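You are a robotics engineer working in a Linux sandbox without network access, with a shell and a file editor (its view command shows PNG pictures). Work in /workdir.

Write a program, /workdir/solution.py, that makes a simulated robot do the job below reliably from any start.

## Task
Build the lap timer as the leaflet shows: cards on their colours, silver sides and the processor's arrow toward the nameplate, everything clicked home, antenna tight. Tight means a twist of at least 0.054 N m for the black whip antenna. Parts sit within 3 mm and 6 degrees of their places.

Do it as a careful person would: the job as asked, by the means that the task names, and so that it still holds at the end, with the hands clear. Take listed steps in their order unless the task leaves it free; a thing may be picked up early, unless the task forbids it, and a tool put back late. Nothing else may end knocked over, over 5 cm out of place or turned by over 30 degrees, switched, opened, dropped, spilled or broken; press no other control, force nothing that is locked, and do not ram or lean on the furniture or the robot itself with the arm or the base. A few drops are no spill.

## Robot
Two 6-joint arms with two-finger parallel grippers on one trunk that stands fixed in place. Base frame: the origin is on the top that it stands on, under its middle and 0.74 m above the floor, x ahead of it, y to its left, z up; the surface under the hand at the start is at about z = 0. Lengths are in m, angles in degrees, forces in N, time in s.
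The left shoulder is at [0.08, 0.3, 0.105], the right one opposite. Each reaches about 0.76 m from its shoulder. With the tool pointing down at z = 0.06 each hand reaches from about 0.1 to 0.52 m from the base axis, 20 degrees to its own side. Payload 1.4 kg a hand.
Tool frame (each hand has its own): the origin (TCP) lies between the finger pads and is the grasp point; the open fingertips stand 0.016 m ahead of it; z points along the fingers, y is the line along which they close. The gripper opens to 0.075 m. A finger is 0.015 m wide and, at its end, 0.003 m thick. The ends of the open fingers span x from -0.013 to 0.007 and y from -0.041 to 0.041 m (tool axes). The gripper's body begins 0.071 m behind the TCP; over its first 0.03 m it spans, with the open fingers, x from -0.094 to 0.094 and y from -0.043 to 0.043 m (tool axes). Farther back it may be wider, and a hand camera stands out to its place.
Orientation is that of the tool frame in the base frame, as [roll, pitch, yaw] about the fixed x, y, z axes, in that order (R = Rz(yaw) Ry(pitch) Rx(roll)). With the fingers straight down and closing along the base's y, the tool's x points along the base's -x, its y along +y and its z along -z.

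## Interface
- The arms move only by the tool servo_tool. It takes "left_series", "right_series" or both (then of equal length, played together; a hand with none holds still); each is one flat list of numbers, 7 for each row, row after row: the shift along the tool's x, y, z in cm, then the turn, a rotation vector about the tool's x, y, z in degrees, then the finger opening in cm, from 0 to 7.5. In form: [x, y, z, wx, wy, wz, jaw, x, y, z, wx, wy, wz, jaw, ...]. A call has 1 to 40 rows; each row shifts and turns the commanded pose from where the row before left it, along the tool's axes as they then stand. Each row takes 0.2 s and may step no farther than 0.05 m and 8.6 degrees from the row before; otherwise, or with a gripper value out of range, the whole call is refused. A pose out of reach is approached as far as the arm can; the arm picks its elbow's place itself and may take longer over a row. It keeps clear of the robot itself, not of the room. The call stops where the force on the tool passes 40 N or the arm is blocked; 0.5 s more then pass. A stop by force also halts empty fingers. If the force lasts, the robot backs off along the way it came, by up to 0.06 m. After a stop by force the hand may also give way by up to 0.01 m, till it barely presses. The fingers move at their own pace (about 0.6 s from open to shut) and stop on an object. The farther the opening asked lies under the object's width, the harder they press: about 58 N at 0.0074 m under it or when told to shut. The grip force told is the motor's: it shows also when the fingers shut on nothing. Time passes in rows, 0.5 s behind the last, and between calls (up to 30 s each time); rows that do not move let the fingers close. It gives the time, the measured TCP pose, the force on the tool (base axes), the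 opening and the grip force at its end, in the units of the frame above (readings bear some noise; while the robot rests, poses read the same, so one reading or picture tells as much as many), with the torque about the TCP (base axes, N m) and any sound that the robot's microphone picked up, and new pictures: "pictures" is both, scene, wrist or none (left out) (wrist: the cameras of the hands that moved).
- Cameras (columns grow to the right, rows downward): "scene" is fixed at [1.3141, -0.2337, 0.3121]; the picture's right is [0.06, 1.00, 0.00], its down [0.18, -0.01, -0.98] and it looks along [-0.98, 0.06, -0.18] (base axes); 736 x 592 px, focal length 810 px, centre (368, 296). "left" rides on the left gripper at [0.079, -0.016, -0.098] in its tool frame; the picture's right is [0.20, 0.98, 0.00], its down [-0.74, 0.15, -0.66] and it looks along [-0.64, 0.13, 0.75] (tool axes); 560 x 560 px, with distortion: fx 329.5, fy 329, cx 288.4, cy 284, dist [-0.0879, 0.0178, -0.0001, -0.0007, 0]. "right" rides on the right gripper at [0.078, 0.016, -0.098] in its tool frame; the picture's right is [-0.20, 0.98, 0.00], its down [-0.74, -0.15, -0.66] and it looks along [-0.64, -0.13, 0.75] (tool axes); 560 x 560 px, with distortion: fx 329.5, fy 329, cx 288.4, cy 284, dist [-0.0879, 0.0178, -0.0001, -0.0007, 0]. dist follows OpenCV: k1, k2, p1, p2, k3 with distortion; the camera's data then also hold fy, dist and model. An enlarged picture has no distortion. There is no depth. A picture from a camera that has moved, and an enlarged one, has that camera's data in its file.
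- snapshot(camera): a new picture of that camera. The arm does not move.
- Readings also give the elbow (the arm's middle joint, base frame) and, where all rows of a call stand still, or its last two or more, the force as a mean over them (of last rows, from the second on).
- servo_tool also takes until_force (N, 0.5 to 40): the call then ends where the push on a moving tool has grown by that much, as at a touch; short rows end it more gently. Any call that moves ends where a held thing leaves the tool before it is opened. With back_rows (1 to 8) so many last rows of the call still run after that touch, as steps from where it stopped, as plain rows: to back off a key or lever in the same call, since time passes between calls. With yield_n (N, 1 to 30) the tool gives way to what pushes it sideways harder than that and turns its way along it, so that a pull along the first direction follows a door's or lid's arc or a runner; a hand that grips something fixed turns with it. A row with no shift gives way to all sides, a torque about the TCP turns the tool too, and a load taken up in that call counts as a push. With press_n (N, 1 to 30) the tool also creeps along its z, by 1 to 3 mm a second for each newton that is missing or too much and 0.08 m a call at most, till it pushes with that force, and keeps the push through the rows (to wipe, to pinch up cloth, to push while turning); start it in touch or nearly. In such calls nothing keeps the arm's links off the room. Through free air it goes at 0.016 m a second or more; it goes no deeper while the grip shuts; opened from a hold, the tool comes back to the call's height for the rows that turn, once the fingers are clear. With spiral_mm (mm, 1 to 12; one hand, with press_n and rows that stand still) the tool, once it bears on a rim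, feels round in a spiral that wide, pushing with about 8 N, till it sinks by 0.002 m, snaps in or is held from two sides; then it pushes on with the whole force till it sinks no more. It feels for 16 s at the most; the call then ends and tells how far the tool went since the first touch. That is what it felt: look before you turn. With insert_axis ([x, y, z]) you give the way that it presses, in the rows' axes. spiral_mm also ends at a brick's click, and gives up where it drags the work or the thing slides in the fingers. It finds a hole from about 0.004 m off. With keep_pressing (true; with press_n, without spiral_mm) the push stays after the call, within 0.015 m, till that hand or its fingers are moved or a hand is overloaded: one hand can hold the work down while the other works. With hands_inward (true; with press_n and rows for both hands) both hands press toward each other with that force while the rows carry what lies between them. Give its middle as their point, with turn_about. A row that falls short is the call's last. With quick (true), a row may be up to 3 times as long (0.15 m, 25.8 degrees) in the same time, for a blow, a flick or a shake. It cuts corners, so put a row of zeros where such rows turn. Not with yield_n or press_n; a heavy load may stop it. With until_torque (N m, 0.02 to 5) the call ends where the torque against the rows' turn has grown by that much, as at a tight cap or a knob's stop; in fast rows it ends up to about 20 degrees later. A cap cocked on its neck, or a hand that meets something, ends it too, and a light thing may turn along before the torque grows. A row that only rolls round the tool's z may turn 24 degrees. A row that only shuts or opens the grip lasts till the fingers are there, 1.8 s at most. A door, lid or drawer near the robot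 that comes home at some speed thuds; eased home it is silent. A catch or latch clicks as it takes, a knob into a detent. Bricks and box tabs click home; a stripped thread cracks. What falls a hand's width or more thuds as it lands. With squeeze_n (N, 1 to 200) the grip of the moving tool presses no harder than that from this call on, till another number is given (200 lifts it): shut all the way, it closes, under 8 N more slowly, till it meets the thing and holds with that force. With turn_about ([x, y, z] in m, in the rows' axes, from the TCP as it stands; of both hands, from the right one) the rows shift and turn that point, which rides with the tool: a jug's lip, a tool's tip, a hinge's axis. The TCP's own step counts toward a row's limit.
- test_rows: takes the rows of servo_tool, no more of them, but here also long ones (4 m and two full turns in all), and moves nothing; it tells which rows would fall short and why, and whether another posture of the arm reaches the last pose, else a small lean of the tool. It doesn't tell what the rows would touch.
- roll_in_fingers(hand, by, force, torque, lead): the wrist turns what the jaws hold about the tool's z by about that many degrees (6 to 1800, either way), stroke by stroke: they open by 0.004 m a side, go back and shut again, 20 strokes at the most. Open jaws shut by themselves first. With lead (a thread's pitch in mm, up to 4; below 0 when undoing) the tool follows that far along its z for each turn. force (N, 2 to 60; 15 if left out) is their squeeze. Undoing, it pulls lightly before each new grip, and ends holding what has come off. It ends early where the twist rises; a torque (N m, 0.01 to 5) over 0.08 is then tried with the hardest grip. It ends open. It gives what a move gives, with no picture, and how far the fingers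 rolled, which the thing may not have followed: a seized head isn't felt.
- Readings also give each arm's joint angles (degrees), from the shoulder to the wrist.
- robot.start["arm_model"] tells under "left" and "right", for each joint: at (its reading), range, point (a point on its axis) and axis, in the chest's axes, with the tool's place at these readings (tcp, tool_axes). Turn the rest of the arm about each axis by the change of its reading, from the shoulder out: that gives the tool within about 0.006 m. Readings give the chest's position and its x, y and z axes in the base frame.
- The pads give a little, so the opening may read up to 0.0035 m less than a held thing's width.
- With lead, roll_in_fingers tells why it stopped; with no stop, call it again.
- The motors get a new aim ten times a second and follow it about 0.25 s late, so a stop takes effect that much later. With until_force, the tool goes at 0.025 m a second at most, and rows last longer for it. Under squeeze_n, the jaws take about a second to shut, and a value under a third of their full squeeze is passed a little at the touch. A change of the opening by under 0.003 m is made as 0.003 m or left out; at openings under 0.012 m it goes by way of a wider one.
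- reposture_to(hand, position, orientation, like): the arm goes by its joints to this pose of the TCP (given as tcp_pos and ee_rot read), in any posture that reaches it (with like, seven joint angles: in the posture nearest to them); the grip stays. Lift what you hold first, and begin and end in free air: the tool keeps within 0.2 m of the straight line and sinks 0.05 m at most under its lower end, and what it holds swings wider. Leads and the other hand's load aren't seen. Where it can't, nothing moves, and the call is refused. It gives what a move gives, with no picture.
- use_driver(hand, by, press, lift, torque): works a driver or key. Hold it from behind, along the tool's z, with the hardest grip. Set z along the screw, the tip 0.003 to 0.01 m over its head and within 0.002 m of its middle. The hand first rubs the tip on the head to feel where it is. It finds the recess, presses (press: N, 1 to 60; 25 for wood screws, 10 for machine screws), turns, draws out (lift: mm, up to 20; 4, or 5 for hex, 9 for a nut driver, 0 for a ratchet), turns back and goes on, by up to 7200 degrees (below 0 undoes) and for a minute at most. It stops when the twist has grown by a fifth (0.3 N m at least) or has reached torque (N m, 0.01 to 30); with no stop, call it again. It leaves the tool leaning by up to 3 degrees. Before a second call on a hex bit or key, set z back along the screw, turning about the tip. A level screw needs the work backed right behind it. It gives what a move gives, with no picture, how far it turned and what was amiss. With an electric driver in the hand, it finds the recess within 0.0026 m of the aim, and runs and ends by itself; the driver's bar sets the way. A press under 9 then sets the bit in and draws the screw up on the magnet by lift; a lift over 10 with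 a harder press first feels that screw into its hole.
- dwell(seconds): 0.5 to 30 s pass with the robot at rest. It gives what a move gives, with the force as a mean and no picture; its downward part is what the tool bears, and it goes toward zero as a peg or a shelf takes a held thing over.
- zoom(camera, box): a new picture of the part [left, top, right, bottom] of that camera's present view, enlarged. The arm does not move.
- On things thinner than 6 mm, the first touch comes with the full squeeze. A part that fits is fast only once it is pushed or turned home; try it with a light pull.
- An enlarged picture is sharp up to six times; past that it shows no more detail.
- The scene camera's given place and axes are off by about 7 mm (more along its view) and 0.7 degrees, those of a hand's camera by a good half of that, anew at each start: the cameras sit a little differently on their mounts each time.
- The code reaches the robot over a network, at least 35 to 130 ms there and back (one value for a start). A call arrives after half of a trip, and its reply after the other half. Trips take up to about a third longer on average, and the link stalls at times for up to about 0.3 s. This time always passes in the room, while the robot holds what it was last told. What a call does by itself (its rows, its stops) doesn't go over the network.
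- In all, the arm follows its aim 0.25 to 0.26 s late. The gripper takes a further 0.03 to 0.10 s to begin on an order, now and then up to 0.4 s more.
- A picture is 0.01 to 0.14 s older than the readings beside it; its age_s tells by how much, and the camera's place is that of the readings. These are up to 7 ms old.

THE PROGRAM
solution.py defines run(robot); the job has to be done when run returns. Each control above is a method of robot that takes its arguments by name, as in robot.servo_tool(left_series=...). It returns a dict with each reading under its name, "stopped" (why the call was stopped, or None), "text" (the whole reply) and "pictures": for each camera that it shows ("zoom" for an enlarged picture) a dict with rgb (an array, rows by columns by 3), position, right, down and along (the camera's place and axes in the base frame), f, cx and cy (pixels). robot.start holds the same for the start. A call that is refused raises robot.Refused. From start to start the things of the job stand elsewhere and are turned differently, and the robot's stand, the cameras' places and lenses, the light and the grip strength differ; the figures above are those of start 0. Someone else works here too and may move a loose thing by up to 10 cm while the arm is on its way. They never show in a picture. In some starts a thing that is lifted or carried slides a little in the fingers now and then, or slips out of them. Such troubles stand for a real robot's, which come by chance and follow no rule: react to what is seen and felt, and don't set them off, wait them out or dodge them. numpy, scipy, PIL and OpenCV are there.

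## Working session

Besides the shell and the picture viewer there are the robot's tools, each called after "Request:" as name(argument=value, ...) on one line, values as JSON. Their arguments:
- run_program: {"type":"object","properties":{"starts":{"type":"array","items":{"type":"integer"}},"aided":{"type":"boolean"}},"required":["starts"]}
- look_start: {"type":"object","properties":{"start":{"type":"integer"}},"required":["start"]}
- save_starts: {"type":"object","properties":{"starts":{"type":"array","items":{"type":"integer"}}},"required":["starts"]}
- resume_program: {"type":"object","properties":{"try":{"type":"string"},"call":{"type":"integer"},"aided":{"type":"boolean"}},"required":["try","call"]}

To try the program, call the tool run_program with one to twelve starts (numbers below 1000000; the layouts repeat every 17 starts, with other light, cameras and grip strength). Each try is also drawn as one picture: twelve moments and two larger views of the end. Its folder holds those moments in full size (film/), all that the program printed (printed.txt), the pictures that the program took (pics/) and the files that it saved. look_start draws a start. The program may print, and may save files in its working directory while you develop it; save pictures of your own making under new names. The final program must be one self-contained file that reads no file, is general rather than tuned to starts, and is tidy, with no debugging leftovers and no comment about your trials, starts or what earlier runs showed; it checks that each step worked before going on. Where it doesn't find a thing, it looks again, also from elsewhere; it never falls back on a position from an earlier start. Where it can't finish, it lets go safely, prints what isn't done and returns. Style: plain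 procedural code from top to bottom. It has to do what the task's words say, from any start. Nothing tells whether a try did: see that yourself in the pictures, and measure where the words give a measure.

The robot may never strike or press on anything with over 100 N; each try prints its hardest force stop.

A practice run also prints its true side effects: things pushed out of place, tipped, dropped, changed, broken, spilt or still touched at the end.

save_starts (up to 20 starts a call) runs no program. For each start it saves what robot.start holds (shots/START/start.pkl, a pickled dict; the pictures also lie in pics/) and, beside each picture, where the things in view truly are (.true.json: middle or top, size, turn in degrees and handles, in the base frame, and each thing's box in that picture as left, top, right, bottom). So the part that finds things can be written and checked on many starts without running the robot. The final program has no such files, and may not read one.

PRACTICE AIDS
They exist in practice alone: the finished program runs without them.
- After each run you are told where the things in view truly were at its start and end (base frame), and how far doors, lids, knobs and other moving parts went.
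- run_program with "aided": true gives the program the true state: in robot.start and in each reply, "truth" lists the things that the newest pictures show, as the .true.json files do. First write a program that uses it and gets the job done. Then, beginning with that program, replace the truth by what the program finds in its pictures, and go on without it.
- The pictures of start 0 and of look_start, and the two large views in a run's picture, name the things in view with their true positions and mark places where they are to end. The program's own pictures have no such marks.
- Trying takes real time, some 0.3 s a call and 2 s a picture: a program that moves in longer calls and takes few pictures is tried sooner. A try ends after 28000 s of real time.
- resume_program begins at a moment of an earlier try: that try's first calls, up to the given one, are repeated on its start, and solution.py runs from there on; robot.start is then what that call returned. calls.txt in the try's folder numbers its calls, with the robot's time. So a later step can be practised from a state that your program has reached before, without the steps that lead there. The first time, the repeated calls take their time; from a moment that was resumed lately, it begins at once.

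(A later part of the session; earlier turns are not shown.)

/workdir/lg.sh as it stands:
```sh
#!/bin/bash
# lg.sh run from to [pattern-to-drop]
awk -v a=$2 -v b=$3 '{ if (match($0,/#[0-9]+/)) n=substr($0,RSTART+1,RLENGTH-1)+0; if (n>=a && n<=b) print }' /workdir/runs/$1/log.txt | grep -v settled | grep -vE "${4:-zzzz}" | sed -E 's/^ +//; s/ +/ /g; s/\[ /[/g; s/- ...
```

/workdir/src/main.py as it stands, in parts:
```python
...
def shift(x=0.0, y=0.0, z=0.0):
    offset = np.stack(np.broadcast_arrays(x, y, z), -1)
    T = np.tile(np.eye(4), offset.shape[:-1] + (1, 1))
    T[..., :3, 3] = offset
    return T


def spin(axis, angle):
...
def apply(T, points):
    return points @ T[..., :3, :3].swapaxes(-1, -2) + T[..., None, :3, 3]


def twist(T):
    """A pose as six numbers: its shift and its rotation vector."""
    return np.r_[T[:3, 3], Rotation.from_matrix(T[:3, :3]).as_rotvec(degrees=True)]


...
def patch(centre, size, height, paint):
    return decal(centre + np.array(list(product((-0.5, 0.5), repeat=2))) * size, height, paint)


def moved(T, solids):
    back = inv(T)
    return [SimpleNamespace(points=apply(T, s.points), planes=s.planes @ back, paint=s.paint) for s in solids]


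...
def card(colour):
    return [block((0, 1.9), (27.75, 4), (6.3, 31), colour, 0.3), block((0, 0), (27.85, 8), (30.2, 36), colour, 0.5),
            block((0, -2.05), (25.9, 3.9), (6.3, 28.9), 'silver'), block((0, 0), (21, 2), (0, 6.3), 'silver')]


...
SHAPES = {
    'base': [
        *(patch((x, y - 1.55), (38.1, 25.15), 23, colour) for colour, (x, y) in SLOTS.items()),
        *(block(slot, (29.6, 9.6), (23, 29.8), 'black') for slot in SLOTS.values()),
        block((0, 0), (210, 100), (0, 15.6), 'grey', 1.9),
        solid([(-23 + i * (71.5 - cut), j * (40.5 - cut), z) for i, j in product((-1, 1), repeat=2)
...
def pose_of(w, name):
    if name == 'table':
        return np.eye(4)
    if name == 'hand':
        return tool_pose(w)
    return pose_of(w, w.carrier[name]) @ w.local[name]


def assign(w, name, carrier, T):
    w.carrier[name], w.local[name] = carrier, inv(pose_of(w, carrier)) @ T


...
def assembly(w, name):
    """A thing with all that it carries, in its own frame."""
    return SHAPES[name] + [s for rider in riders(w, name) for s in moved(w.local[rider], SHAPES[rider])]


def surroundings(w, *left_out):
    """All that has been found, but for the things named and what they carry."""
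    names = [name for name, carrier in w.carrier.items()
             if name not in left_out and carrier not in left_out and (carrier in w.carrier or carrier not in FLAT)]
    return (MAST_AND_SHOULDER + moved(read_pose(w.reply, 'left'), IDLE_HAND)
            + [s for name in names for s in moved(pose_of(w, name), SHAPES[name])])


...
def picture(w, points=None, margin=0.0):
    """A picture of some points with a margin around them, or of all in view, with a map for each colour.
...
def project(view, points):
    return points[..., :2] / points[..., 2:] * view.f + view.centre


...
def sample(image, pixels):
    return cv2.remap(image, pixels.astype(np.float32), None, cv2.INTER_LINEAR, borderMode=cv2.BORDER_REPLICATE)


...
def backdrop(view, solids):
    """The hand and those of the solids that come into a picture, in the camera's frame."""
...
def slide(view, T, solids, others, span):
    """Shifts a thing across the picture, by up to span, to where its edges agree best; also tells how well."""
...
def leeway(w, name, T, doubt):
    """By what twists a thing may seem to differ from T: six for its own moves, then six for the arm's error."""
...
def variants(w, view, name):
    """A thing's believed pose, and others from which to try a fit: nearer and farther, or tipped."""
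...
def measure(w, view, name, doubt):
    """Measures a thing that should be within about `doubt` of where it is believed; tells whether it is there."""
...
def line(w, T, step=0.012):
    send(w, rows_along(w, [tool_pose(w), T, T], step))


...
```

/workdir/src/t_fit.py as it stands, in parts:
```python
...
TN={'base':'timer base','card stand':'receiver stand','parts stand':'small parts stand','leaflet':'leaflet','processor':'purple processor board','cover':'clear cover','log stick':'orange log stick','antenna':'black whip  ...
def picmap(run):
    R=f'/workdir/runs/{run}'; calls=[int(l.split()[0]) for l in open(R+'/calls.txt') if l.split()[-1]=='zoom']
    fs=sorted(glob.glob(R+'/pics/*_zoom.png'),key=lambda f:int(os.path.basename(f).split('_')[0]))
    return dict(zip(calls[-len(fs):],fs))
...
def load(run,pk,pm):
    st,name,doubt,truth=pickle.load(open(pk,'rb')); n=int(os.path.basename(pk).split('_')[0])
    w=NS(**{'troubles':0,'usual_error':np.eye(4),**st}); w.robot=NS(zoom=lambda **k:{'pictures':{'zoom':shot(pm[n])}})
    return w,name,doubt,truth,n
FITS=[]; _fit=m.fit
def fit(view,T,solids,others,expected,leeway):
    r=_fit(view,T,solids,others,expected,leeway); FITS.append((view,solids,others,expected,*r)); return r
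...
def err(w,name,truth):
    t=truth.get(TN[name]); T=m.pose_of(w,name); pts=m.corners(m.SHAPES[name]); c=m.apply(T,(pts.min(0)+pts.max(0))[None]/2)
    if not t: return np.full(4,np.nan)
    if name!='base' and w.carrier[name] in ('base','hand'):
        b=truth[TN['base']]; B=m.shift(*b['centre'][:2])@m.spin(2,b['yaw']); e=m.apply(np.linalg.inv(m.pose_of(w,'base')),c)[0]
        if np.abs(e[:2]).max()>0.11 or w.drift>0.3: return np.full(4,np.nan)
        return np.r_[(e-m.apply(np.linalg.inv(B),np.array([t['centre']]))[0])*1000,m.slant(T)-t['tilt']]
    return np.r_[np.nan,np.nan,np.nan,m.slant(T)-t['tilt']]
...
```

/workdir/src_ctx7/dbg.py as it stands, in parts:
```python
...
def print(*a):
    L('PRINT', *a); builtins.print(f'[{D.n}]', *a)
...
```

```bash
cd /workdir; ./lg.sh 034_start81 188 285 '>travel|>let_go' | cut -c1-175
```

```text
#188 look blue card d2 dr0.15 q 0.92 OK [-0.7 0.3 -0.7 0.1 0.8 -0.3] | inbase est [-23.8 19 42 ] true [-24.6 19 42 ] yaw -0.3/0.0 tilt 0.8/0
PRINT The blue card is home.
>move_part ('yellow card', True) @188
>plan_move yellow card 
grasp [0 -1.3 39.9] lean 8 z[0 1.3 -9.9] w28 -> base (-24,-19,24 h0 s0)
>grip yellow card 
#189 t230 2r [-5.5 0.1 -32 -5.9 -0.3 1 ] j44 -> (326,-103,125 h125 s169) g44.0 F[1.9 1.3 0 ] Mz0.01 sl17 
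#190 t236 29r [51.5 -131.5 1.3 -9.2 -0.1 -163.4] j44 -> (286,-225,119 h-71 s171) g44.0 F[0.2 2.3 2.3] Mz-0.08 sl19 
#191 t237 2r [2.6 2 23.8 -6.1 0.6 0.2] j44 -> (286,-224,97 h-70 s174) g44.0 F[-3 -2.2 -1.3] Mz-0.05 sl19 
#192 t238 2r [0.9 -0.6 1.8 -0.4 -0.1 0.5] j44 -> (286,-225,94 h-71 s174) g44.0 F[0 0.4 0.3] Mz0.03 sl19 
#193 look card stand d5 dr1.00 q 0.81 OK [-1.6 0.3 -1.9 0.4 -0.4 0 ] | err [0.8 -1.9 -0.7] yaw 1.2 tilt 0.0/0
#194 look yellow card d2 dr0.15 q 0.90 OK [0.2 0.1 0.3 0.6 -0.3 -0.2] | err [0.5 -3.5 0.2] yaw 1.1 tilt 0.7/0
#195 t240 3r [-0.1 2.9 23.7 1 -1.2 0.1] j44 -> (283,-224,70 h-71 s173) g44.0 F[1.7 1.2 0.5] Mz0.00 sl25 
#196 look yellow card d1 dr0.27 q 0.89 OK [0.1 0.1 -0.4 0 0 -0.1] | err [0.5 -3.5 0.1] yaw 0.9 tilt 0.7/0
>close_in yellow card 
#197 t242 4r [-1.2 1.2 22.3 0.2 -0.1 0 ] j44 -> (282,-221,48 h-71 s173) g44.0 F[0.4 -1.1 1.1] Mz0.05 sl31 
#198 look yellow card d1 dr0.26 q 0.72 0.72 OK [-0.2 1.4 -0.2 -0.1 -0.2 0.1] | err [0.5 -3.5 0.1] yaw 1.1 tilt 0.7/0
#199 t243 2r [-2 0.9 1.1 -0.1 0.1 -0.3] j44 -> (280,-219,47 h-71 s173) g44.0 F[1 0.2 1.1] Mz0.01 sl31 
#200 look yellow card d1 dr0.18 q 0.74 0.74 OK [0.1 0 -0.1 -0.1 0.1 0.1] | err [0.5 -3.4 0 ] yaw 1.2 tilt 0.5/0
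#201 t245 1r [0 0 0 0 0 0] j0 -> (280,-218,47 h-70 s173) g27.1 F[-1.2 -1.2 0.1] Mz0.09 sl31 
>lift yellow card 
#202 t247 6r [-1.9 -0.2 -15.9 0 0 0 ] j0 -> (278,-219,61 h-71 s173) g27.1 F[0 -0.2 -1.7] Mz0.01 sl27 
#203 t248 3r [-1.8 -0.2 -14.9 0 0 0 ] j0 -> (279,-219,76 h-71 s173) g27.1 F[0.2 -0.4 -1.6] Mz0.00 sl24 
#204 look yellow card d2 dr0.28 q 0.55 0.76 OK [-2.8 -1.2 1.7 -0.7 0.4 0.2] | inbase est [83.7 83.8 55.5] true [82.3 80.8 54 ] yaw 162.9/163.0 tilt 0.5/0
>plan_move yellow card 
grasp [0.3 0.9 37.5] lean 9 z[0.1 1.5 -9.9] w28 -> base (-24,-19,24 h0 s0)
>put yellow card 
#205 t249 2r [-2.8 -2.7 -22.2 5.9 -0.6 -0.7] j0 -> (281,-219,99 h-70 s170) g27.1 F[-1.3 0.6 -2.5] Mz-0.02 sl24 
#206 t258 40r [-63.3 116.2 -40.4 8.9 2.1 144.6] j0 -> (288,-96,146 h144 s170) g27.1 F[-1.8 -2.6 -2.7] Mz0.06 sl12 
#207 t260 5r [0.8 24.6 -2.9 0.2 -1.7 18.1] j0 -> (303,-78,150 h126 s169) g27.1 F[1.6 1.5 0.4] Mz0.10 sl11 
#208 t261 2r [5.3 1.7 33.3 6 -0.3 -0.9] j0 -> (306,-75,118 h127 s170) g27.1 F[-0.3 -1.7 -0.4] Mz0.00 sl11 
#209 t262 2r [-0.5 -0.3 1.4 0.1 -0.1 0.1] j0 -> (307,-75,117 h126 s170) g27.1 F[1.2 0.4 1.3] Mz0.02 sl11 
#210 look base d5 dr1.00 q 0.77 OK [-0.9 3.1 3.4 0.3 -0.2 -0.3] | err [-0.4 -1.9 -0.1] yaw 1.1 tilt 0.0/0
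#211 look yellow card d2 dr0.15 q 0.80 OK [-0.2 0.4 1.4 2.8 -0.2 0.4] | inbase est [-23.9 -22.9 97.9] true [-23.4 -20.4 95 ] yaw 0.7/1.0 tilt 2.5/1
#212 t264 4r [-1.5 0.1 21 0.2 2.5 0.7] j0 -> (311,-79,98 h126 s172) g27.1 F[-0.7 0.4 0.5] Mz-0.03 sl15 
#213 look base d1 dr0.27 q 0.77 OK [0.4 -0.5 -0.6 0.2 0.1 0.1] | err [-0.7 -1.8 -0.1] yaw 1.1 tilt 0.0/0
#213 look yellow card d2 dr0.15 q 0.63 0.63 OK [0 0 0 0 0 0] | inbase est [-24.8 -17.8 79.1] true [-24.2 -16.2 76 ] yaw -0.1/0.0 tilt 0.3/2
#214 t266 4r [4 -0.7 20.9 -0.1 0.3 -0.1] j0 -> (310,-79,76 h126 s172) g27.1 F[-0.6 0.5 0.6] Mz-0.03 sl21 
#215 look base d1 dr0.24 q 0.74 0.74 OK [-0.3 -0.3 -0.3 0.2 0.1 0.1] | err [-0.7 -1.6 -0.1] yaw 1.2 tilt 0.0/0
#215 look yellow card d2 dr0.15 q 0.58 0.58 0.73 0.73 0.52 0.56 0.30 0.65 0.25 OK [1.1 8.9 -1.8 11.9 -0.4 -0.1] | inbase est [-23.6 -13.2 56.2] true [-24.2 -16.2 55 ] yaw -0.5
#216 t268 5r [1.4 0.4 2.9 -0.2 11.5 -0.4] j0 -> (309,-77,73 h126 s177) g27.1 F[-0.8 -0.3 0.1] Mz0.03 sl23 
#217 look base d1 dr0.35 q 0.70 0.70 OK [0.8 -1.5 -1.1 -0.1 0 0 ] | err [-1 -1.5 -0.1] yaw 1.2 tilt 0.0/0
#217 look yellow card d2 dr0.15 q 0.69 0.69 OK [0 0 0 0 0 0] | inbase est [-24.4 -17.6 54 ] true [-24.8 -20.7 53 ] yaw -0.2/0.0 tilt 0.3/13
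#218 t270 2r [1.2 -0.4 2.2 -0.1 0.3 -0.2] j0 -> (308,-77,70 h126 s176) g27.1 F[-0.1 0 0.3] Mz-0.02 sl24 
#219 look base d1 dr0.17 q 0.71 0.71 OK [-0.1 -0.1 0 0 0 0 ] | err [-1 -1.4 -0.1] yaw 1.2 tilt 0.0/0
#219 look yellow card d2 dr0.15 q 0.68 0.68 OK [0 0 0 0 0 0] | inbase est [-23.8 -18.8 50.8] true [-24.5 -22.1 50 ] yaw 0.1/0.0 tilt 0.2/14
#220 t272 4r [-0.3 0.2 7 -0.1 -0.2 0.1] j0 -> (309,-76,64 h126 s176) g27.1 F[-0.9 0.8 1.4] Mz-0.06 sl26 
#221 look base d1 dr0.18 q 0.74 0.74 OK [-0.2 0 -0.1 0 0.1 0 ] | err [-1 -1.3 -0.1] yaw 1.2 tilt 0.0/0
#221 look yellow card d2 dr0.15 q 0.68 0.68 OK [0 0 0 0 0 0] | inbase est [-24.7 -18.8 45 ] true [-24.5 -22.1 44 ] yaw 0.2/0.0 tilt 0.2/14
>press_home yellow card 
#222 t275 8r [0 0 0 0 0 0] j0 {'press_n': 4} -> (308,-75,62 h126 s176) g27.1 F[1.3 0.1 5.7] Mz0.00 sl26 
#223 t277 8r [0 0 0 0 0 0] j0 {'press_n': 10} -> (308,-76,61 h126 s175) g27.1 F[2.9 -0.8 9.8] Mz0.05 sl27 
#224 t279 8r [0 0 0 0 0 0] j0 {'press_n': 16} -> (308,-76,61 h126 s174) g27.1 F[3.2 -2.5 16.2] Mz0.06 sl28 
#225 t282 8r [0 0 0 0 0 0] j0 {'press_n': 22} -> (308,-76,60 h126 s174) g27.1 F[0.8 -6 22.4] Mz0.08 sl29 
#226 t284 8r [0 0 0 0 0 0] j0 {'press_n': 26} -> (308,-77,59 h126 s172) g27.1 F[0.5 -7.1 25.8] Mz0.08 sl30 
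#227 t286 8r [0 0 0 0 0 0] j0 {'press_n': 29} -> (307,-78,56 h126 s172) g27.1 F[-0.9 -10.6 29.2] Mz0.15 sl31 
#228 t288 8r [0 0 0 0 0 0] j0 {'press_n': 30} -> (307,-78,56 h126 s171) g27.1 F[-0.8 -11.8 31 ] Mz0.12 sl31 
#229 t291 8r [0 0 0 0 0 0] j0 {'press_n': 30} -> (306,-78,55 h126 s171) g27.1 F[-0.1 -11.4 30.9] Mz0.16 sl31 
#230 t293 8r [0 0 0 0 0 0] j0 {'press_n': 1} -> (308,-76,61 h126 s174) g27.1 F[-1.1 -5.7 10.9] Mz0.05 sl28 
PRINT yellow card: the yellow card has not clicked
>back_off 
#231 t294 5r [2 0.7 -19.9 0 0 0 ] j0 -> (308,-76,65 h126 s175) g27.1 F[-3 -1.1 -0.1] Mz0.04 sl26 
>move_part ('yellow card', True) @231
>plan_move yellow card 
grasp [-0.2 1.3 38.3] lean 6 z[0 -1 -9.9] w28 -> base (-24,-19,24 h0 s0)
>put yellow card 
#232 t297 7r [13.7 2.6 -182.7 -23.2 -2.8 -1.4] j0 -> (282,-91,237 h127 s157) g27.1 F[-0.5 1.7 1 ] Mz-0.06 sl13 
#233 t298 6r [-7.4 1.4 122 22.5 2.7 1.2] j0 -> (307,-73,122 h126 s176) g27.1 F[0.1 0.5 0.7] Mz0.00 sl13 
#234 t300 2r [-2.5 -0.6 2.9 0.5 0.2 0.2] j0 -> (309,-75,120 h126 s176) g27.1 F[-0.2 0.3 0.9] Mz-0.01 sl13 
#235 look base d5 dr1.00 q 0.80 OK [0.4 0.4 0.1 -0.5 -0.4 -0.2] | err [-0.6 -1.7 -0.1] yaw 1.1 tilt 0.0/0
#236 look yellow card d2 dr0.15 q 0.62 0.62 OK [0 0 0 0 0 0] | inbase est [-25 -20.7 100.9] true [-25.6 -23.7 100 ] yaw 0.3/0.0 tilt 0.7/13
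#237 t302 4r [-3.5 -1 23.2 0.6 0.4 0.3] j0 -> (309,-77,98 h126 s176) g27.1 F[-0.8 -0.5 -0.5] Mz-0.03 sl17 
#238 look base d1 dr0.26 q 0.69 0.69 OK [0.2 -0.4 -0.2 0.1 0 0.1] | err [-0.7 -1.6 -0.1] yaw 1.1 tilt 0.0/0
#238 look yellow card d2 dr0.15 q 0.76 OK [0 0 0 0 0 0] | inbase est [-24.3 -18.7 78.1] true [-24.5 -22.1 78 ] yaw -0.0/0.0 tilt 0.5/14
#239 t304 4r [-1.1 -0.3 20.3 -0.5 -0.2 0 ] j0 -> (309,-77,76 h126 s176) g27.1 F[-2.5 -1 1.1] Mz-0.10 sl22 
#240 look base d1 dr0.24 q 0.67 0.67 OK [-0.2 -0.2 -0.1 0.1 0.1 0 ] | err [-0.8 -1.5 -0.1] yaw 1.1 tilt 0.0/0
#240 look yellow card d2 dr0.15 q 0.69 0.69 OK [0 0 0 0 0 0] | inbase est [-24 -18.1 57.3] true [-24 -21.2 57 ] yaw -0.1/0.0 tilt 0.3/14
#241 t305 2r [0.7 0 4.6 0 -0.3 -0.1] j0 -> (309,-76,72 h126 s176) g27.1 F[-0.2 0.4 -0.3] Mz-0.01 sl24 
#242 look base d1 dr0.17 q 0.71 0.71 OK [0.3 -0.9 0 0 0 0.1] | err [-1.2 -1.2 -0.1] yaw 1.2 tilt 0.0/0
#242 look yellow card d2 dr0.15 q 0.71 0.71 OK [0 0 0 0 0 0] | inbase est [-24.4 -18.2 52.5] true [-25.4 -21.5 52 ] yaw -0.1/0.0 tilt 0.3/14
#243 t307 2r [0.9 -0.3 0.8 0.1 -0.3 -0.1] j0 -> (308,-76,71 h126 s176) g27.1 F[0.1 -0.5 -0.1] Mz0.06 sl24 
#244 look base d1 dr0.16 q 0.71 0.71 OK [0 -0.2 0.2 0 0 0.1] | err [-1.3 -1.1 -0.1] yaw 1.3 tilt 0.0/0
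#244 look yellow card d2 dr0.15 q 0.68 0.68 OK [0 0 0 0 0 0] | inbase est [-24.3 -17.9 51.9] true [-24.8 -20.7 51 ] yaw -0.1/0.0 tilt 0.2/14
#245 t309 2r [1 -0.3 1.2 0 -0.2 -0.1] j0 -> (307,-75,70 h126 s176) g27.1 F[0.2 -1.1 -0.1] Mz0.04 sl24 
#246 look base d1 dr0.16 q 0.70 0.70 OK [0 -0.3 0.1 0.1 0 0 ] | err [-1.4 -1 -0.1] yaw 1.3 tilt 0.0/0
#246 look yellow card d2 dr0.15 q 0.68 0.67 OK [0 0 0 0 0 0] | inbase est [-23.7 -19.3 50.6] true [-23.7 -22.6 50 ] yaw -0.0/0.0 tilt 0.1/14
#247 t311 4r [-0.7 0.3 6.8 -0.1 -0.1 0 ] j0 -> (307,-75,64 h126 s176) g27.1 F[0.5 -0.6 0.9] Mz0.00 sl25 
#248 look base d1 dr0.18 q 0.72 0.72 OK [-0.2 0.2 -0.4 0 0.1 0.1] | err [-1.3 -1 -0.1] yaw 1.4 tilt 0.0/0
#248 look yellow card d2 dr0.15 q 0.69 0.69 OK [0 0 0 0 0 0] | inbase est [-24.3 -19.4 44.2] true [-25.1 -22.9 43 ] yaw -0.1/0.0 tilt 0.2/14
>press_home yellow card 
#249 t314 8r [0 0 0 0 0 0] j0 {'press_n': 4} -> (307,-75,62 h126 s176) g27.1 F[1.8 -0.2 4.6] Mz-0.01 sl26 
#250 t316 8r [0 0 0 0 0 0] j0 {'press_n': 10} -> (307,-75,61 h126 s176) g27.1 F[2.1 -1.2 10.7] Mz0.06 sl27 
#251 t318 8r [0 0 0 0 0 0] j0 {'press_n': 16} -> (307,-76,61 h126 s175) g27.1 F[1.2 -2.3 16 ] Mz0.02 sl27 
#252 t320 8r [0 0 0 0 0 0] j0 {'press_n': 22} -> (307,-76,60 h126 s174) g27.1 F[1.7 -3.6 22.2] Mz0.03 sl28 
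#253 t323 8r [0 0 0 0 0 0] j0 {'press_n': 26} -> (307,-77,59 h126 s173) g27.1 F[0.8 -7 25.8] Mz0.08 sl29 
#254 t325 8r [0 0 0 0 0 0] j0 {'press_n': 29} -> (306,-77,56 h126 s173) g27.1 F[0.2 -10.2 28.4] Mz0.12 sl30 
#255 t327 8r [0 0 0 0 0 0] j0 {'press_n': 30} -> (306,-78,55 h126 s172) g27.1 F[-0.6 -11.7 30.7] Mz0.15 sl30 
#256 t329 8r [0 0 0 0 0 0] j0 {'press_n': 30} -> (305,-78,55 h126 s172) g27.1 F[-1.1 -11.1 31 ] Mz0.12 sl30 
#257 t332 8r [0 0 0 0 0 0] j0 {'press_n': 1} -> (307,-76,61 h126 s175) g27.1 F[-3.6 -6.3 9 ] Mz0.05 sl28 
PRINT yellow card: the yellow card has not clicked
>back_off 
#258 t333 5r [1.7 0.7 -19.9 0 0 0 ] j0 -> (307,-75,64 h126 s176) g27.1 F[-3.5 -2.8 0.3] Mz0.04 sl26 
>move_part ('yellow card', False) @258
>plan_move yellow card 
grasp [-0.2 1.3 38.3] lean 6 z[0 -1 -9.9] w28 -> card stand (-75,0,7 h180 s0)
>put yellow card 
#259 t335 4r [4.5 8 -69.8 -12.9 -1.2 -1 ] j0 -> (309,-74,128 h127 s167) g27.1 F[2 0.6 -0.1] Mz-0.07 sl26 
#260 t337 7r [-110.6 -94.3 -44.2 -0.4 -5.4 16.4] j0 -> (279,-218,150 h110 s167) g27.1 F[2.8 2.3 1.2] Mz-0.03 sl18 
#261 t339 4r [-4 -4.4 48.2 13.1 3.2 0.7] j0 -> (280,-220,102 h109 s176) g27.1 F[0.1 0.4 1 ] Mz-0.01 sl17 
#262 t340 2r [0.5 1.4 0.7 0 0.1 0 ] j0 -> (280,-220,101 h109 s176) g27.1 F[-0.1 0.1 0.6] Mz0.03 sl17 
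#263 look card stand d5 dr1.00 q 0.73 0.73 OK [-4.7 1 -1.7 0.7 0.8 -0.3] | err [-0.4 -2.4 -0.7] yaw 1.1 tilt 0.0/0
#264 look yellow card d2 dr0.15 q 0.79 OK [0 0 0 0 0 0] | inbase est [79.7 82.4 82.4] true [75.9 80.3 83 ] yaw -17.0/-17.0 tilt 1.0/14
#265 t342 4r [-2.4 -2 22.3 0.6 0.7 0.4] j0 -> (279,-221,80 h109 s175) g27.1 F[0.1 -0.4 1 ] Mz0.02 sl22 
#266 look card stand d1 dr0.25 q 0.75 0.75 OK [-0.6 -0.5 -0.3 -0.1 0 0 ] | err [-0.6 -2.5 -0.7] yaw 1.0 tilt 0.0/0
#266 look yellow card d2 dr0.15 q 0.79 OK [0 0 0 0 0 0] | inbase est [81.1 82.2 61.3] true [76.7 79.7 62 ] yaw -17.1/-17.0 tilt 0.3/15
#267 t344 4r [-1.8 -0.9 18 0.2 -0.2 0.3] j0 -> (278,-222,61 h109 s175) g27.1 F[1.8 0.5 -0.9] Mz-0.01 sl26 
#268 look card stand d1 dr0.23 q 0.76 OK [0 0.6 -0.2 -0.2 -0.1 0.1] | err [-0.7 -2.3 -0.7] yaw 1.1 tilt 0.0/0
#268 look yellow card d2 dr0.15 q 0.77 OK [0 0 0 0 0 0] | inbase est [82.5 82.9 43.5] true [78.7 80.8 44 ] yaw -17.3/-17.0 tilt 0.3/15
#269 t345 2r [0.6 -0.1 5.3 0 -0.3 0 ] j0 -> (277,-221,56 h109 s176) g27.1 F[0.9 -0.7 -0.3] Mz0.02 sl27 
#270 look card stand d1 dr0.18 q 0.77 OK [-0.1 1.2 0.1 -0.1 0 0.2] | err [-0.9 -1.8 -0.7] yaw 1.1 tilt 0.0/0
#270 look yellow card d2 dr0.15 q 0.77 OK [0 0 0 0 0 0] | inbase est [82.8 82.5 38.2] true [79.5 80.3 38 ] yaw -17.7/-18.0 tilt 0.2/14
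#271 t346 2r [1 0.2 1 -0.1 -0.1 -0.5] j0 -> (278,-220,55 h109 s176) g27.1 F[0 -1.2 0.1] Mz0.00 sl28 
#272 look card stand d1 dr0.16 q 0.77 OK [0.1 0.1 -0.1 -0.1 0 0 ] | err [-0.9 -1.7 -0.7] yaw 1.2 tilt 0.0/0
#272 look yellow card d2 dr0.15 q 0.76 OK [0 0 0 0 0 0] | inbase est [82 81.8 37.2] true [78.1 80 37 ] yaw -17.3/-17.0 tilt 0.3/14
#273 t349 7r [-0.9 -0.1 15.2 -0.1 -0.2 -0.1] j0 -> (278,-219,43 h109 s176) g27.1 F[1.3 -0.7 5.1] Mz0.01 sl31 
#274 t350 2r [0.3 0 -3.3 0 0 0 ] j0 -> (278,-219,43 h109 s176) g27.1 F[-0.9 -0.1 1.6] Mz0.00 sl31 
#275 look card stand d1 dr0.20 q 0.66 0.66 OK [-0.1 0 0.3 -0.1 0 0.1] | err [-1 -1.7 -0.7] yaw 0.3 tilt 0.0/0
#275 look yellow card d2 dr0.15 q 0.76 OK [0 0 0 0 0 0] | inbase est [81.8 81.2 25.4] true [78.1 80 26 ] yaw -17.3/-17.0 tilt 0.3/14
#276 t351 1r [0 0 0 0 0 0] j41 -> (277,-219,43 h109 s176) g40.9 F[1.5 0.2 0.1] Mz0.01 sl31 
#277 t353 4r [-0.6 -0.3 -18 0 0 0 ] j41 -> (276,-220,58 h109 s176) g40.9 F[-0.3 0.1 -0.9] Mz0.01 sl27 
#278 t354 3r [0.4 -0.5 -24 0 0 0 ] j41 -> (276,-221,82 h109 s176) g40.9 F[1.4 1.9 -0.4] Mz-0.08 sl21 
#279 look card stand d5 dr0.33 q 0.67 0.67 OK [-0.4 -2.1 -0.3 -0.3 0 -0.2] | err [-0.8 -3.1 -0.7] yaw 0.0 tilt 0.0/0
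#280 look yellow card d2 dr0.15 q 0.21 0.21 0.31 0.31 0.26 0.31 0.26 FAIL [0 0 0 0 0 0] | err [-10.1 28.7 19 ] yaw -3.0 tilt 0.0/96
#281 look yellow card d6 dr0.15 q 0.31 0.30 0.32 0.29 0.20 0.31 0.26 FAIL [0 0 0 0 0 0] | err [-10.1 28.7 19 ] yaw -3.0 tilt 0.0/96
PRINT yellow card: the yellow card is not where it was
>back_off 
#282 t356 1r [0 0 0 0 0 0] j41 -> (276,-221,82 h109 s176) g40.9 F[1.2 0.4 -0.2] Mz0.00 sl21 
#283 t357 4r [-0.7 -0.3 -18 0 0 0 ] j41 -> (278,-223,100 h109 s176) g40.9 F[0.9 -0.4 -0.1] Mz-0.01 sl17 
#284 t358 3r [0.4 -0.5 -24 0 0 0 ] j41 -> (278,-224,124 h109 s176) g40.9 F[-0.5 0.7 -0.3] Mz-0.01 sl11 
>search @284
#285 t362 13r [39.9 -58.5 -33.2 0.5 -7.3 -91.4] j0 -> (217,-249,158 h-160 s176) g0.0 F[0.8 -0.8 0.8] Mz-0.07 sl6 
```

```bash
cd /workdir; ls runs/034_start64/v011[24]* runs/034_start81/v021[35]* runs/034_start64/v0[23]9[89]*; python3 mont.py pics/m.png 3 runs/034_start64/v0112_redcard*.jpg runs/034_start64/v0114_redcard*.jpg runs/034_start81/v0213_yellow*.jpg runs/034_start81/v0215_yellow*.jpg runs/034_start64/v0298_blue*.jpg runs/034_start64/v0399_blue*.jpg; cat src/t_fit.py; cat fitall.sh src/fitall.sh 2>/dev/null; cat src/t_cmp.py
```

```text
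runs/034_start64/v0112_base.jpg
runs/034_start64/v0112_redcard2.jpg
runs/034_start64/v0114_base.jpg
runs/034_start64/v0114_redcard2.jpg
runs/034_start64/v0298_base.jpg
runs/034_start64/v0298_bluecard2.jpg
runs/034_start64/v0399_base.jpg
runs/034_start64/v0399_bluecard2.jpg
runs/034_start81/v0213_base.jpg
runs/034_start81/v0213_yellowcard2.jpg
runs/034_start81/v0215_base.jpg
runs/034_start81/v0215_yellowcard2.jpg
"""replay saved measurements. t_fit.py all run... | one run call[:name] ..."""
import sys,os,glob,json,pickle,numpy as np,cv2
from types import SimpleNamespace as NS
import main as m
np.set_printoptions(precision=1,suppress=True,linewidth=200)
TN={'base':'timer base','card stand':'receiver stand','parts stand':'small parts stand','leaflet':'leaflet','processor':'purple processor board','cover':'clear cover','log stick':'orange log stick','antenna':'black whip antenna',**{c+' card':c+' receiver card' for c in m.SLOTS}}
def picmap(run):
    R=f'/workdir/runs/{run}'; calls=[int(l.split()[0]) for l in open(R+'/calls.txt') if l.split()[-1]=='zoom']
    fs=sorted(glob.glob(R+'/pics/*_zoom.png'),key=lambda f:int(os.path.basename(f).split('_')[0]))
    return dict(zip(calls[-len(fs):],fs))
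def shot(f):
    s=json.load(open(f[:-4]+'.json')); s['rgb']=cv2.imread(f)[...,::-1].copy(); return s
def load(run,pk,pm):
    st,name,doubt,truth=pickle.load(open(pk,'rb')); n=int(os.path.basename(pk).split('_')[0])
    w=NS(**{'troubles':0,'usual_error':np.eye(4),**st}); w.robot=NS(zoom=lambda **k:{'pictures':{'zoom':shot(pm[n])}})
    return w,name,doubt,truth,n
FITS=[]; _fit=m.fit
def fit(view,T,solids,others,expected,leeway):
    r=_fit(view,T,solids,others,expected,leeway); FITS.append((view,solids,others,expected,*r)); return r
m.fit=fit
def overlay(tag):
    view,solids,others,expected,seen,q=max(FITS,key=lambda f:f[-1])
    im=np.clip(view.rgb,0,255).astype(np.uint8)[...,::-1].copy()
    for P,col in ((expected,(255,128,0)),(seen,(0,0,255))):
        e=m.outline(view,P,solids,others,7)
        if P is seen and len(e.points): off,sh=m.edge_offsets(view,e,3); ok=sh&(np.abs(off)<1.5)
        for i,p in enumerate(e.pixels): cv2.circle(im,tuple((p*16).astype(int)),14,(0,255,0) if P is seen and ok[i] else col,-1,cv2.LINE_AA,4)
    cv2.putText(im,f'{tag} {q:.2f}',(4,18),0,0.6,(255,0,255),2); return im
def err(w,name,truth):
    t=truth.get(TN[name]); T=m.pose_of(w,name); pts=m.corners(m.SHAPES[name]); c=m.apply(T,(pts.min(0)+pts.max(0))[None]/2)
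    if not t: return np.full(4,np.nan)
    if name!='base' and w.carrier[name] in ('base','hand'):
        b=truth[TN['base']]; B=m.shift(*b['centre'][:2])@m.spin(2,b['yaw']); e=m.apply(np.linalg.inv(m.pose_of(w,'base')),c)[0]
        if np.abs(e[:2]).max()>0.11 or w.drift>0.3: return np.full(4,np.nan)
        return np.r_[(e-m.apply(np.linalg.inv(B),np.array([t['centre']]))[0])*1000,m.slant(T)-t['tilt']]
    return np.r_[np.nan,np.nan,np.nan,m.slant(T)-t['tilt']]
def one(run,pk,pm):
    w,name,doubt,truth,n=load(run,pk,pm); FITS.clear(); view=m.picture(w); before=np.linalg.inv(m.tool_pose(w))@m.pose_of(w,name)
    ok=m.measure(w,view,name,doubt)
    d=m.twist(np.linalg.inv(before)@np.linalg.inv(m.tool_pose(w))@m.pose_of(w,name))*(1e3,1e3,1e3,1,1,1)
    return NS(run=run,n=n,name=name,carrier=w.carrier[name],ok=ok,q=max(f[-1] for f in FITS),qs=[round(float(f[-1]),2) for f in FITS],d=d,e=err(w,name,truth),w=w)
if __name__=='__main__':
    if sys.argv[1]=='one':
        ims=[]
        for a in sys.argv[2:]:
            if 'start' in a: run=a; pm=picmap(run); continue
            for pk in sorted(glob.glob(f"/workdir/runs/{run}/st/{a.split(':')[0]}_{(a.split(':')+[''])[1]}*.pkl")):
                r=one(run,pk,pm); print(r.n,r.name,r.carrier,r.ok,r.qs,r.d,r.e); ims.append(overlay(f'{r.n} {r.name}'))
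        while len(ims)%3: ims.append(ims[0]*0)
        im=np.vstack([np.hstack(ims[i:i+3]) for i in range(0,len(ims),3)]); cv2.imwrite('/workdir/pics/m.png',cv2.resize(im,None,fx=1400/im.shape[1],fy=1400/im.shape[1],interpolation=cv2.INTER_AREA))
    else:
        out=[]
        for run in sys.argv[3:]:
            pm=picmap(run)
            for pk in glob.glob(f'/workdir/runs/{run}/st/*.pkl'):
                if os.path.basename(pk).split('_')[1][0]=='f': continue
                r=one(run,pk,pm); del r.w; out.append(r)
        pickle.dump(out,open(sys.argv[2],'wb'))
#!/bin/bash
# fitall.sh tag run...
cd /workdir/src; t=$1; shift; rm -f /tmp/fit_${t}_*; printf '%s\n' "$@" | OMP_NUM_THREADS=1 xargs -P2 -I{} python3 t_fit.py all /tmp/fit_${t}_{}.pkl {}
import sys,pickle,glob,numpy as np
np.set_printoptions(precision=1,suppress=True,linewidth=200)
def L(t): return {(r.run,r.n,r.name):r for f in glob.glob(f'/tmp/fit_{t}_*.pkl') for r in pickle.load(open(f,'rb'))}
A,B=L(sys.argv[1]),L(sys.argv[2]); ks=sorted(set(A)&set(B))
cls=lambda r:(r.name.split()[-1] if 'stand' not in r.name else 'stand',r.carrier.split()[-1])
import warnings; warnings.simplefilter('ignore')
for c in sorted({cls(A[k]) for k in ks}):
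    kk=[k for k in ks if cls(A[k])==c]
    print(c,len(kk),*(f"| fail {sum(not X[k].ok for k in kk)} q {np.mean([X[k].q for k in kk]):.2f} e{np.nanmean(np.abs([X[k].e for k in kk]),0)}" for X in (A,B)))
n=0
for k in ks:
    a,b=A[k],B[k]
    if a.ok!=b.ok or np.abs(a.d-b.d).max()>float(sys.argv[3]):
        n+=1
        if n<40: print(k[0][4:],k[1],k[2][:6],a.carrier[:5],f'{a.q:.2f}',a.d,a.e[3].round(),'|',f'{b.q:.2f}',b.d,b.e[3].round())
print(n)
```

View /workdir/pics/m.png

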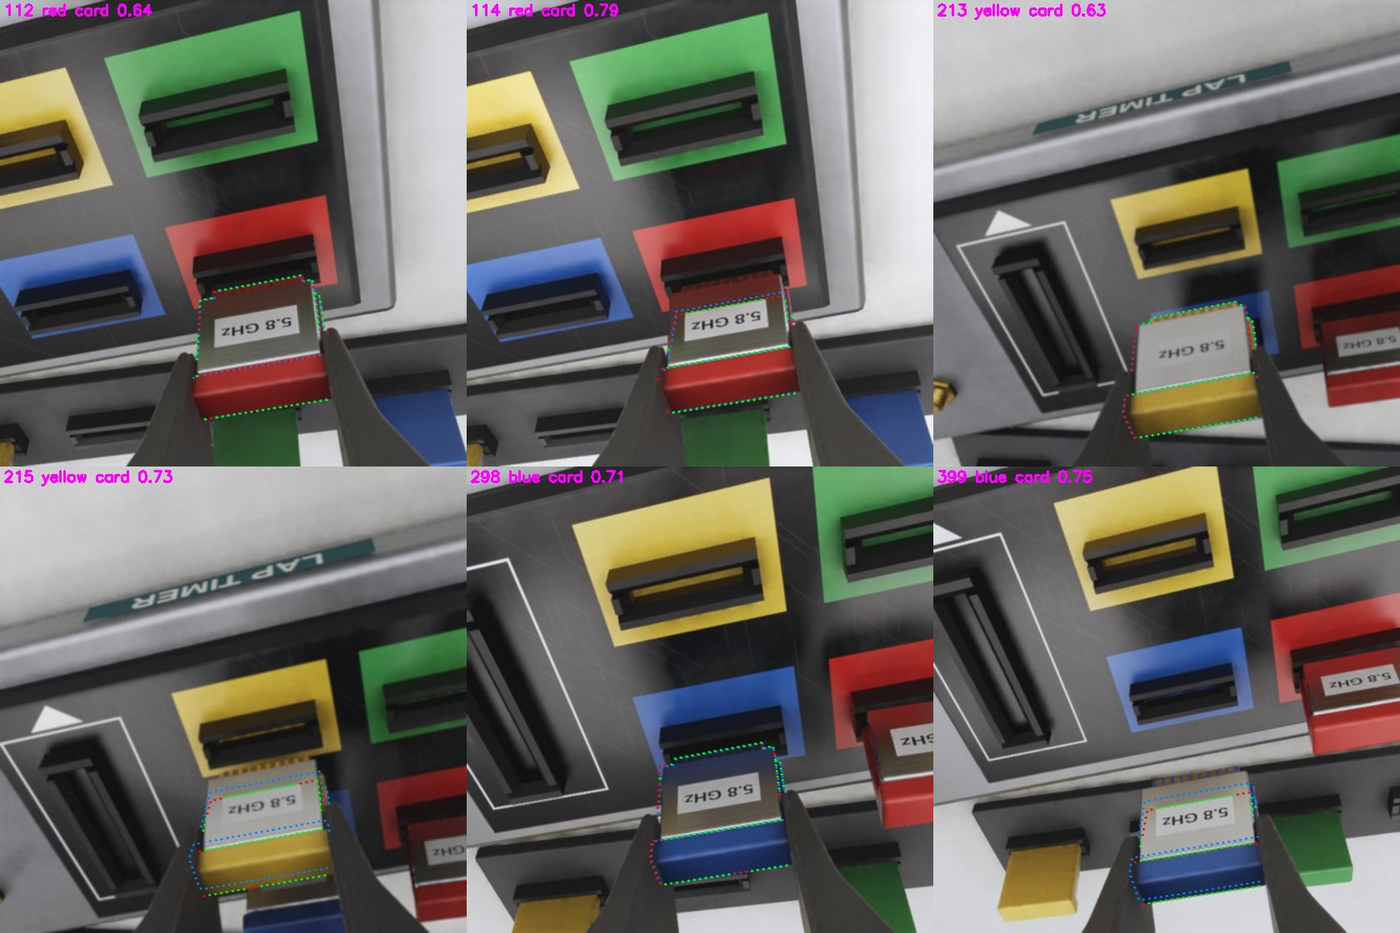

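```bash
cd /workdir/src; cat > t_rect.py <<'EOF'
"""rectify a face of a thing from saved measurements: t_rect.py run:call:name ..."""
import sys,glob,numpy as np,cv2
import t_fit as F, main as m
ims=[]
for a in sys.argv[1:]:
    run,n,name=a.split(':'); pm=F.picmap(run)
    pk=glob.glob(f'/workdir/runs/{run}/st/{n}_{name}*.pkl')[0]
    w,name,doubt,truth,n=F.load(run,pk,pm); F.FITS.clear(); view=m.picture(w); m.measure(w,view,name,doubt)
    view,solids,others,expected,seen,q=max(F.FITS,key=lambda f:f[-1])
    side=np.sign((np.linalg.inv(seen)@view.camera)[1,3])
    xs,zs=np.meshgrid(np.arange(-18,18,1/12),np.arange(40,-4,-1/12))
    P=np.stack([xs,0*xs+4*side,zs],-1).reshape(-1,3)/1000
    px=m.project(view,m.apply(np.linalg.inv(view.camera)@seen,P)).reshape(*xs.shape,2)
    im=np.clip(m.sample(view.rgb,px),0,255).astype(np.uint8)[...,::-1].copy()
    for x in range(-15,16,5): cv2.line(im,(int((x+18)*12),0),(int((x+18)*12),8),(255,0,255)); cv2.putText(im,str(x),(int((x+18)*12)-8,20),0,0.4,(255,0,255))
    for z in range(0,40,5): cv2.line(im,(0,int((40-z)*12)),(12,int((40-z)*12)),(255,0,255)); cv2.putText(im,str(z),(14,int((40-z)*12)+4),0,0.4,(255,0,255))
    print(a,side,round(q,2),(np.linalg.inv(seen)@view.camera)[:3,3]*1000); ims.append(im)
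while len(ims)%3: ims.append(ims[0]*0)
cv2.imwrite('/workdir/pics/m.png',np.vstack([np.hstack(ims[i:i+3]) for i in range(0,len(ims),3)]))
EOF
python3 t_rect.py 034_start64:88:red 034_start64:90:red 034_start64:273:blue 034_start64:277:blue 034_start81:196:yellow 034_start81:194:yellow
```

```text
034_start64:88:red -1.0 0.93 [ -11.1 -103.4  169.5]
034_start64:90:red -1.0 0.92 [-15.7 -95.  145.1]
034_start64:273:blue -1.0 0.96 [ -16.6 -100.4  143.8]
034_start64:277:blue -1.0 0.95 [-16.7 -93.6 124. ]
034_start81:196:yellow -1.0 0.89 [-18.5 -93.2 149.4]
034_start81:194:yellow -1.0 0.9 [-15.  -93.2 174.8]
```

View /workdir/pics/m.png

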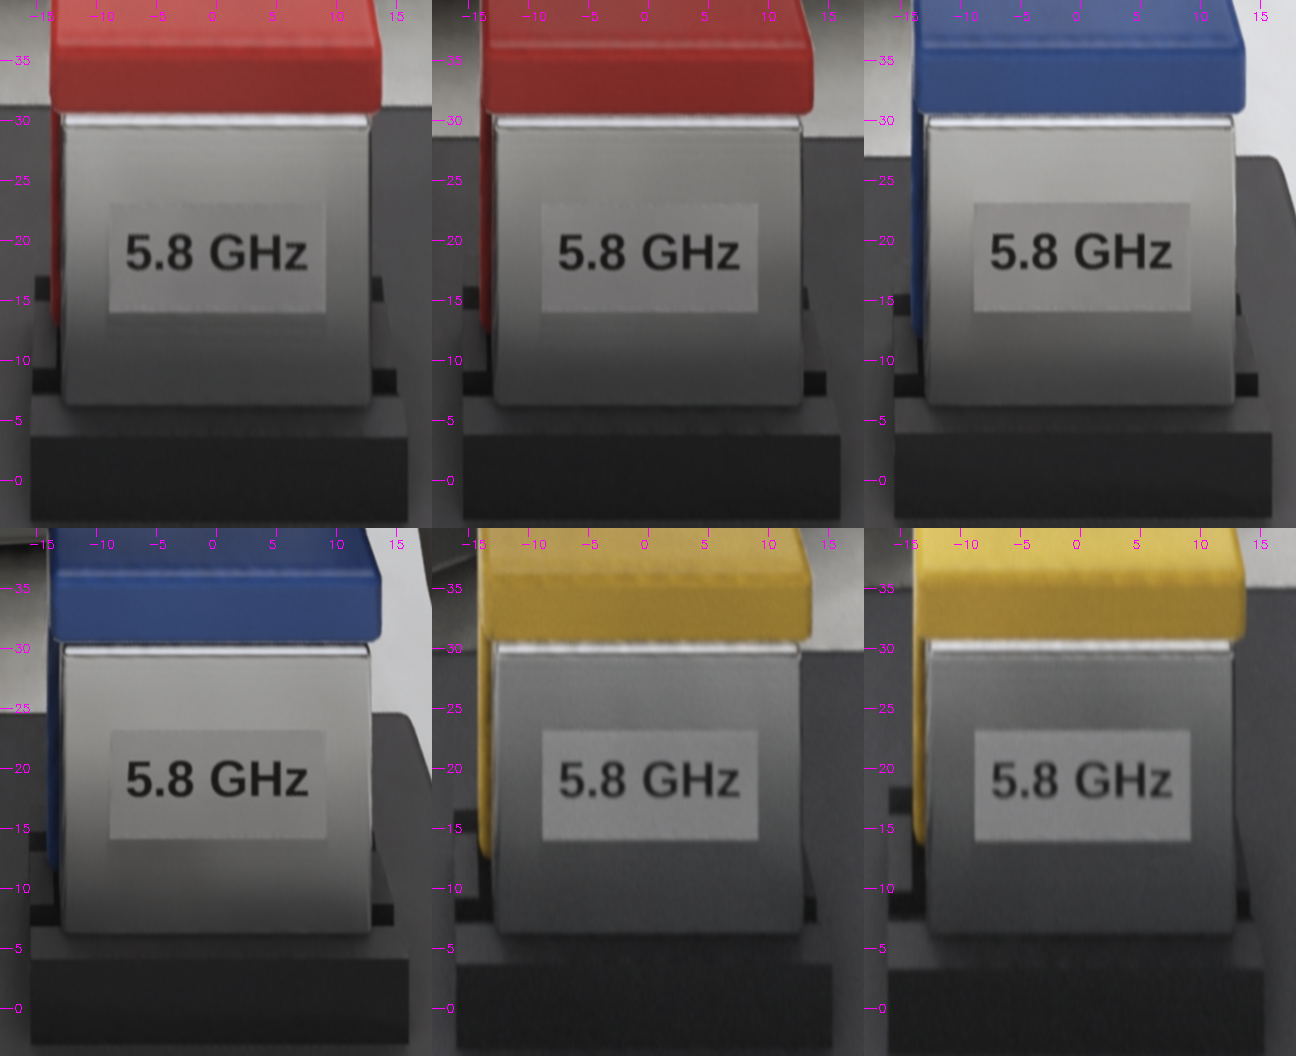

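```bash
cd /workdir/src; ls ../runs | tail -40 | tr '\n' ' '; du -sh ../runs; df -h /workdir | tail -1; cat > t_card.py <<'EOF'
"""in-hand card fits from a wide prior, for model variants"""
import sys,glob,pickle,os,numpy as np
import t_fit as F, main as m
from multiprocessing import Pool
base=m.card
face=m.shift(0,-0.004)@m.spin(0,90)
def variant(k):
    for c in m.SLOTS:
        s=base(c)[:4]
        if k in (1,3): s=s+m.moved(face,[m.patch((0,18.5),(18,9),0,'white')])
        if k==3: s=s+m.moved(face,[m.patch((0,19),(15,3.1),0.06,'black')])
        if k==2: s=s+m.moved(face,[m.patch((0,19),(15,3.1),0.06,'black')])
        m.SHAPES[c+' card']=s
def job(run):
    pm=F.picmap(run); out=[]
    for pk in sorted(glob.glob(f'/workdir/runs/{run}/st/*card.pkl')):
        if os.path.basename(pk).split('_')[1][0]=='f': continue
        w,name,doubt,truth,n=F.load(run,pk,pm)
        if w.carrier[name]!='hand' or w.drift>0.3 or np.isnan(F.err(w,name,truth)[0]) or truth[F.TN[name]]['centre'][2]<0.047: continue
        if abs(F.err(w,name,truth)[3])>6: continue
        view=m.picture(w); row=[w.width>0.02, (np.linalg.inv(m.pose_of(w,name))@view.camera)[1,3]<0]; L=w.local[name]
        for k in K:
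            variant(k); w.local[name]=L; T=m.pose_of(w,name); solids=m.assembly(w,name); others=m.backdrop(view,m.surroundings(w,name))
            lee=m.leeway(w,name,T,0.003)
            seen,q=m.fit(view,T,solids,others,T,lee); m.assign(w,name,'hand',seen); e=F.err(w,name,truth); w.local[name]=L
            false=0
            for st in m.variants(w,view,name)[1:5]:
                s2,_=m.slide(view,st,solids,others,0.004); s2,q2=m.fit(view,s2,solids,others,st,2*lee)
                if np.linalg.norm(m.twist(np.linalg.inv(seen)@s2)[3:])>7: false=max(false,q2)
            row+=[*e,q,false]
        out.append((run,n,np.array(row,float)))
    return out
K=list(map(int,sys.argv[1].split(',')))
if __name__=='__main__':
    with Pool(2) as p: R=sum(p.map(job,sys.argv[2:],1),[])
    pickle.dump(R,open('/tmp/card.pkl','wb')); A=np.array([r[2] for r in R]); np.set_printoptions(precision=2,suppress=True)
    for wide in (0,1):
        for silver in (0,1):
            a=A[(A[:,0]==wide)&(A[:,1]==silver)]
            if not len(a): continue
            print('wide',wide,'silver',silver,len(a))
            for i,k in enumerate(K):
                b=a[:,2+6*i:8+6*i]; print('  ',k,'mean',b[:,:3].mean(0),'rms',np.sqrt((b[:,:4]**2).mean(0)),'q %.2f'%b[:,4].mean(),'false-true max %.2f p90 %.2f'%((b[:,5]-b[:,4]).max(),np.percentile(b[:,5]-b[:,4],90)))
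EOF
time OMP_NUM_THREADS=1 python3 t_card.py 0,1,2,3 $(cd ../runs; ls -d 034_* 032_*)
```

```text
Shell command timed out.
Tool interaction exceeded 880.0 seconds.
```

```bash

```

```text
(no output)
```

```bash
pkill -f t_card.py; free -m; df -h /workdir | tail -1; cd /workdir/runs; ls | tail -50 | tr '\n' ' '; ls 03[24]_*/st/*card.pkl | wc -l; ls -la /tmp/card.pkl; ls ../src/t_card.py
```

```text
               total        used        free      shared  buff/cache   available
Mem:            3984         272        3804          13          62        3711
Swap:              0           0           0
/dev/vda        252G  7.1G   75G   9% /
026_start11 027_start10 027_start11 027_start12 027_start13 027_start15 027_start16 027_start7 027_start8 027_start9 028_start13 029_start34 029_start35 029_start36 029_start37 029_start38 029_start39 029_start40 029_start43 029_start44 029_start45 029_start46 029_start50 030_start45 031_start45 032_start51 032_start52 032_start53 032_start54 032_start55 032_start56 032_start57 032_start58 032_start59 032_start62 032_start63 032_start67 033_start52 034_start60 034_start61 034_start62 034_start64 034_start66 034_start69 034_start75 034_start76 034_start77 034_start78 034_start81 034_start83 1330
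../src/t_card.pyls: cannot access '/tmp/card.pkl': No such file or directory
```

```bash
cd /workdir/src; python3 - <<'EOF'
s=open('t_card.py').read()
s=s.replace("from multiprocessing import Pool\n","import cv2; cv2.setNumThreads(1)\n")
s=s.replace("""    with Pool(2) as p: R=sum(p.map(job,sys.argv[2:],1),[])
    pickle.dump(R,open('/tmp/card.pkl','wb')); A=""","""    if len(sys.argv)>2:
        pickle.dump(job(sys.argv[2]),open(f'/tmp/card_{sys.argv[2]}.pkl','wb')); sys.exit()
    R=sum((pickle.load(open(f,'rb')) for f in glob.glob('/tmp/card_0*.pkl')),[]); A=""")
s=s.replace("        view=m.picture(w); row=","        if w.width<0.02 and n%4: continue\n        view=m.picture(w); row=")
open('t_card.py','w').write(s)
EOF
time OMP_NUM_THREADS=1 timeout 250 python3 t_card.py 0,1,2,3 034_start81; python3 t_card.py 0,1,2,3
```

```text
wide 1 silver 0 9
   0 mean [ 0.09 -0.15 -0.6 ] rms [0.25 0.73 0.82 1.31] q 0.73 false-true max -0.08 p90 -0.14
   1 mean [ 0.09 -0.16 -0.6 ] rms [0.25 0.74 0.82 1.31] q 0.73 false-true max -0.08 p90 -0.14
   2 mean [ 0.09 -0.19 -0.6 ] rms [0.25 0.76 0.82 1.31] q 0.73 false-true max -0.08 p90 -0.14
   3 mean [ 0.09 -0.19 -0.6 ] rms [0.25 0.76 0.82 1.31] q 0.73 false-true max -0.08 p90 -0.14
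wide 1 silver 1 29
   0 mean [nan nan nan] rms [nan nan nan nan] q 0.72 false-true max 0.31 p90 0.19
   1 mean [0.22 0.67 0.96] rms [0.91 1.83 1.58 1.68] q 0.71 false-true max 0.29 p90 0.13
   2 mean [0.17 0.62 1.15] rms [0.92 1.78 1.68 2.04] q 0.70 false-true max 0.19 p90 0.14
   3 mean [0.29 0.86 0.9 ] rms [1.   1.94 1.83 1.67] q 0.67 false-true max 0.28 p90 0.09
real	0m39.147s
user	0m37.696s
sys	0m0.653s
```

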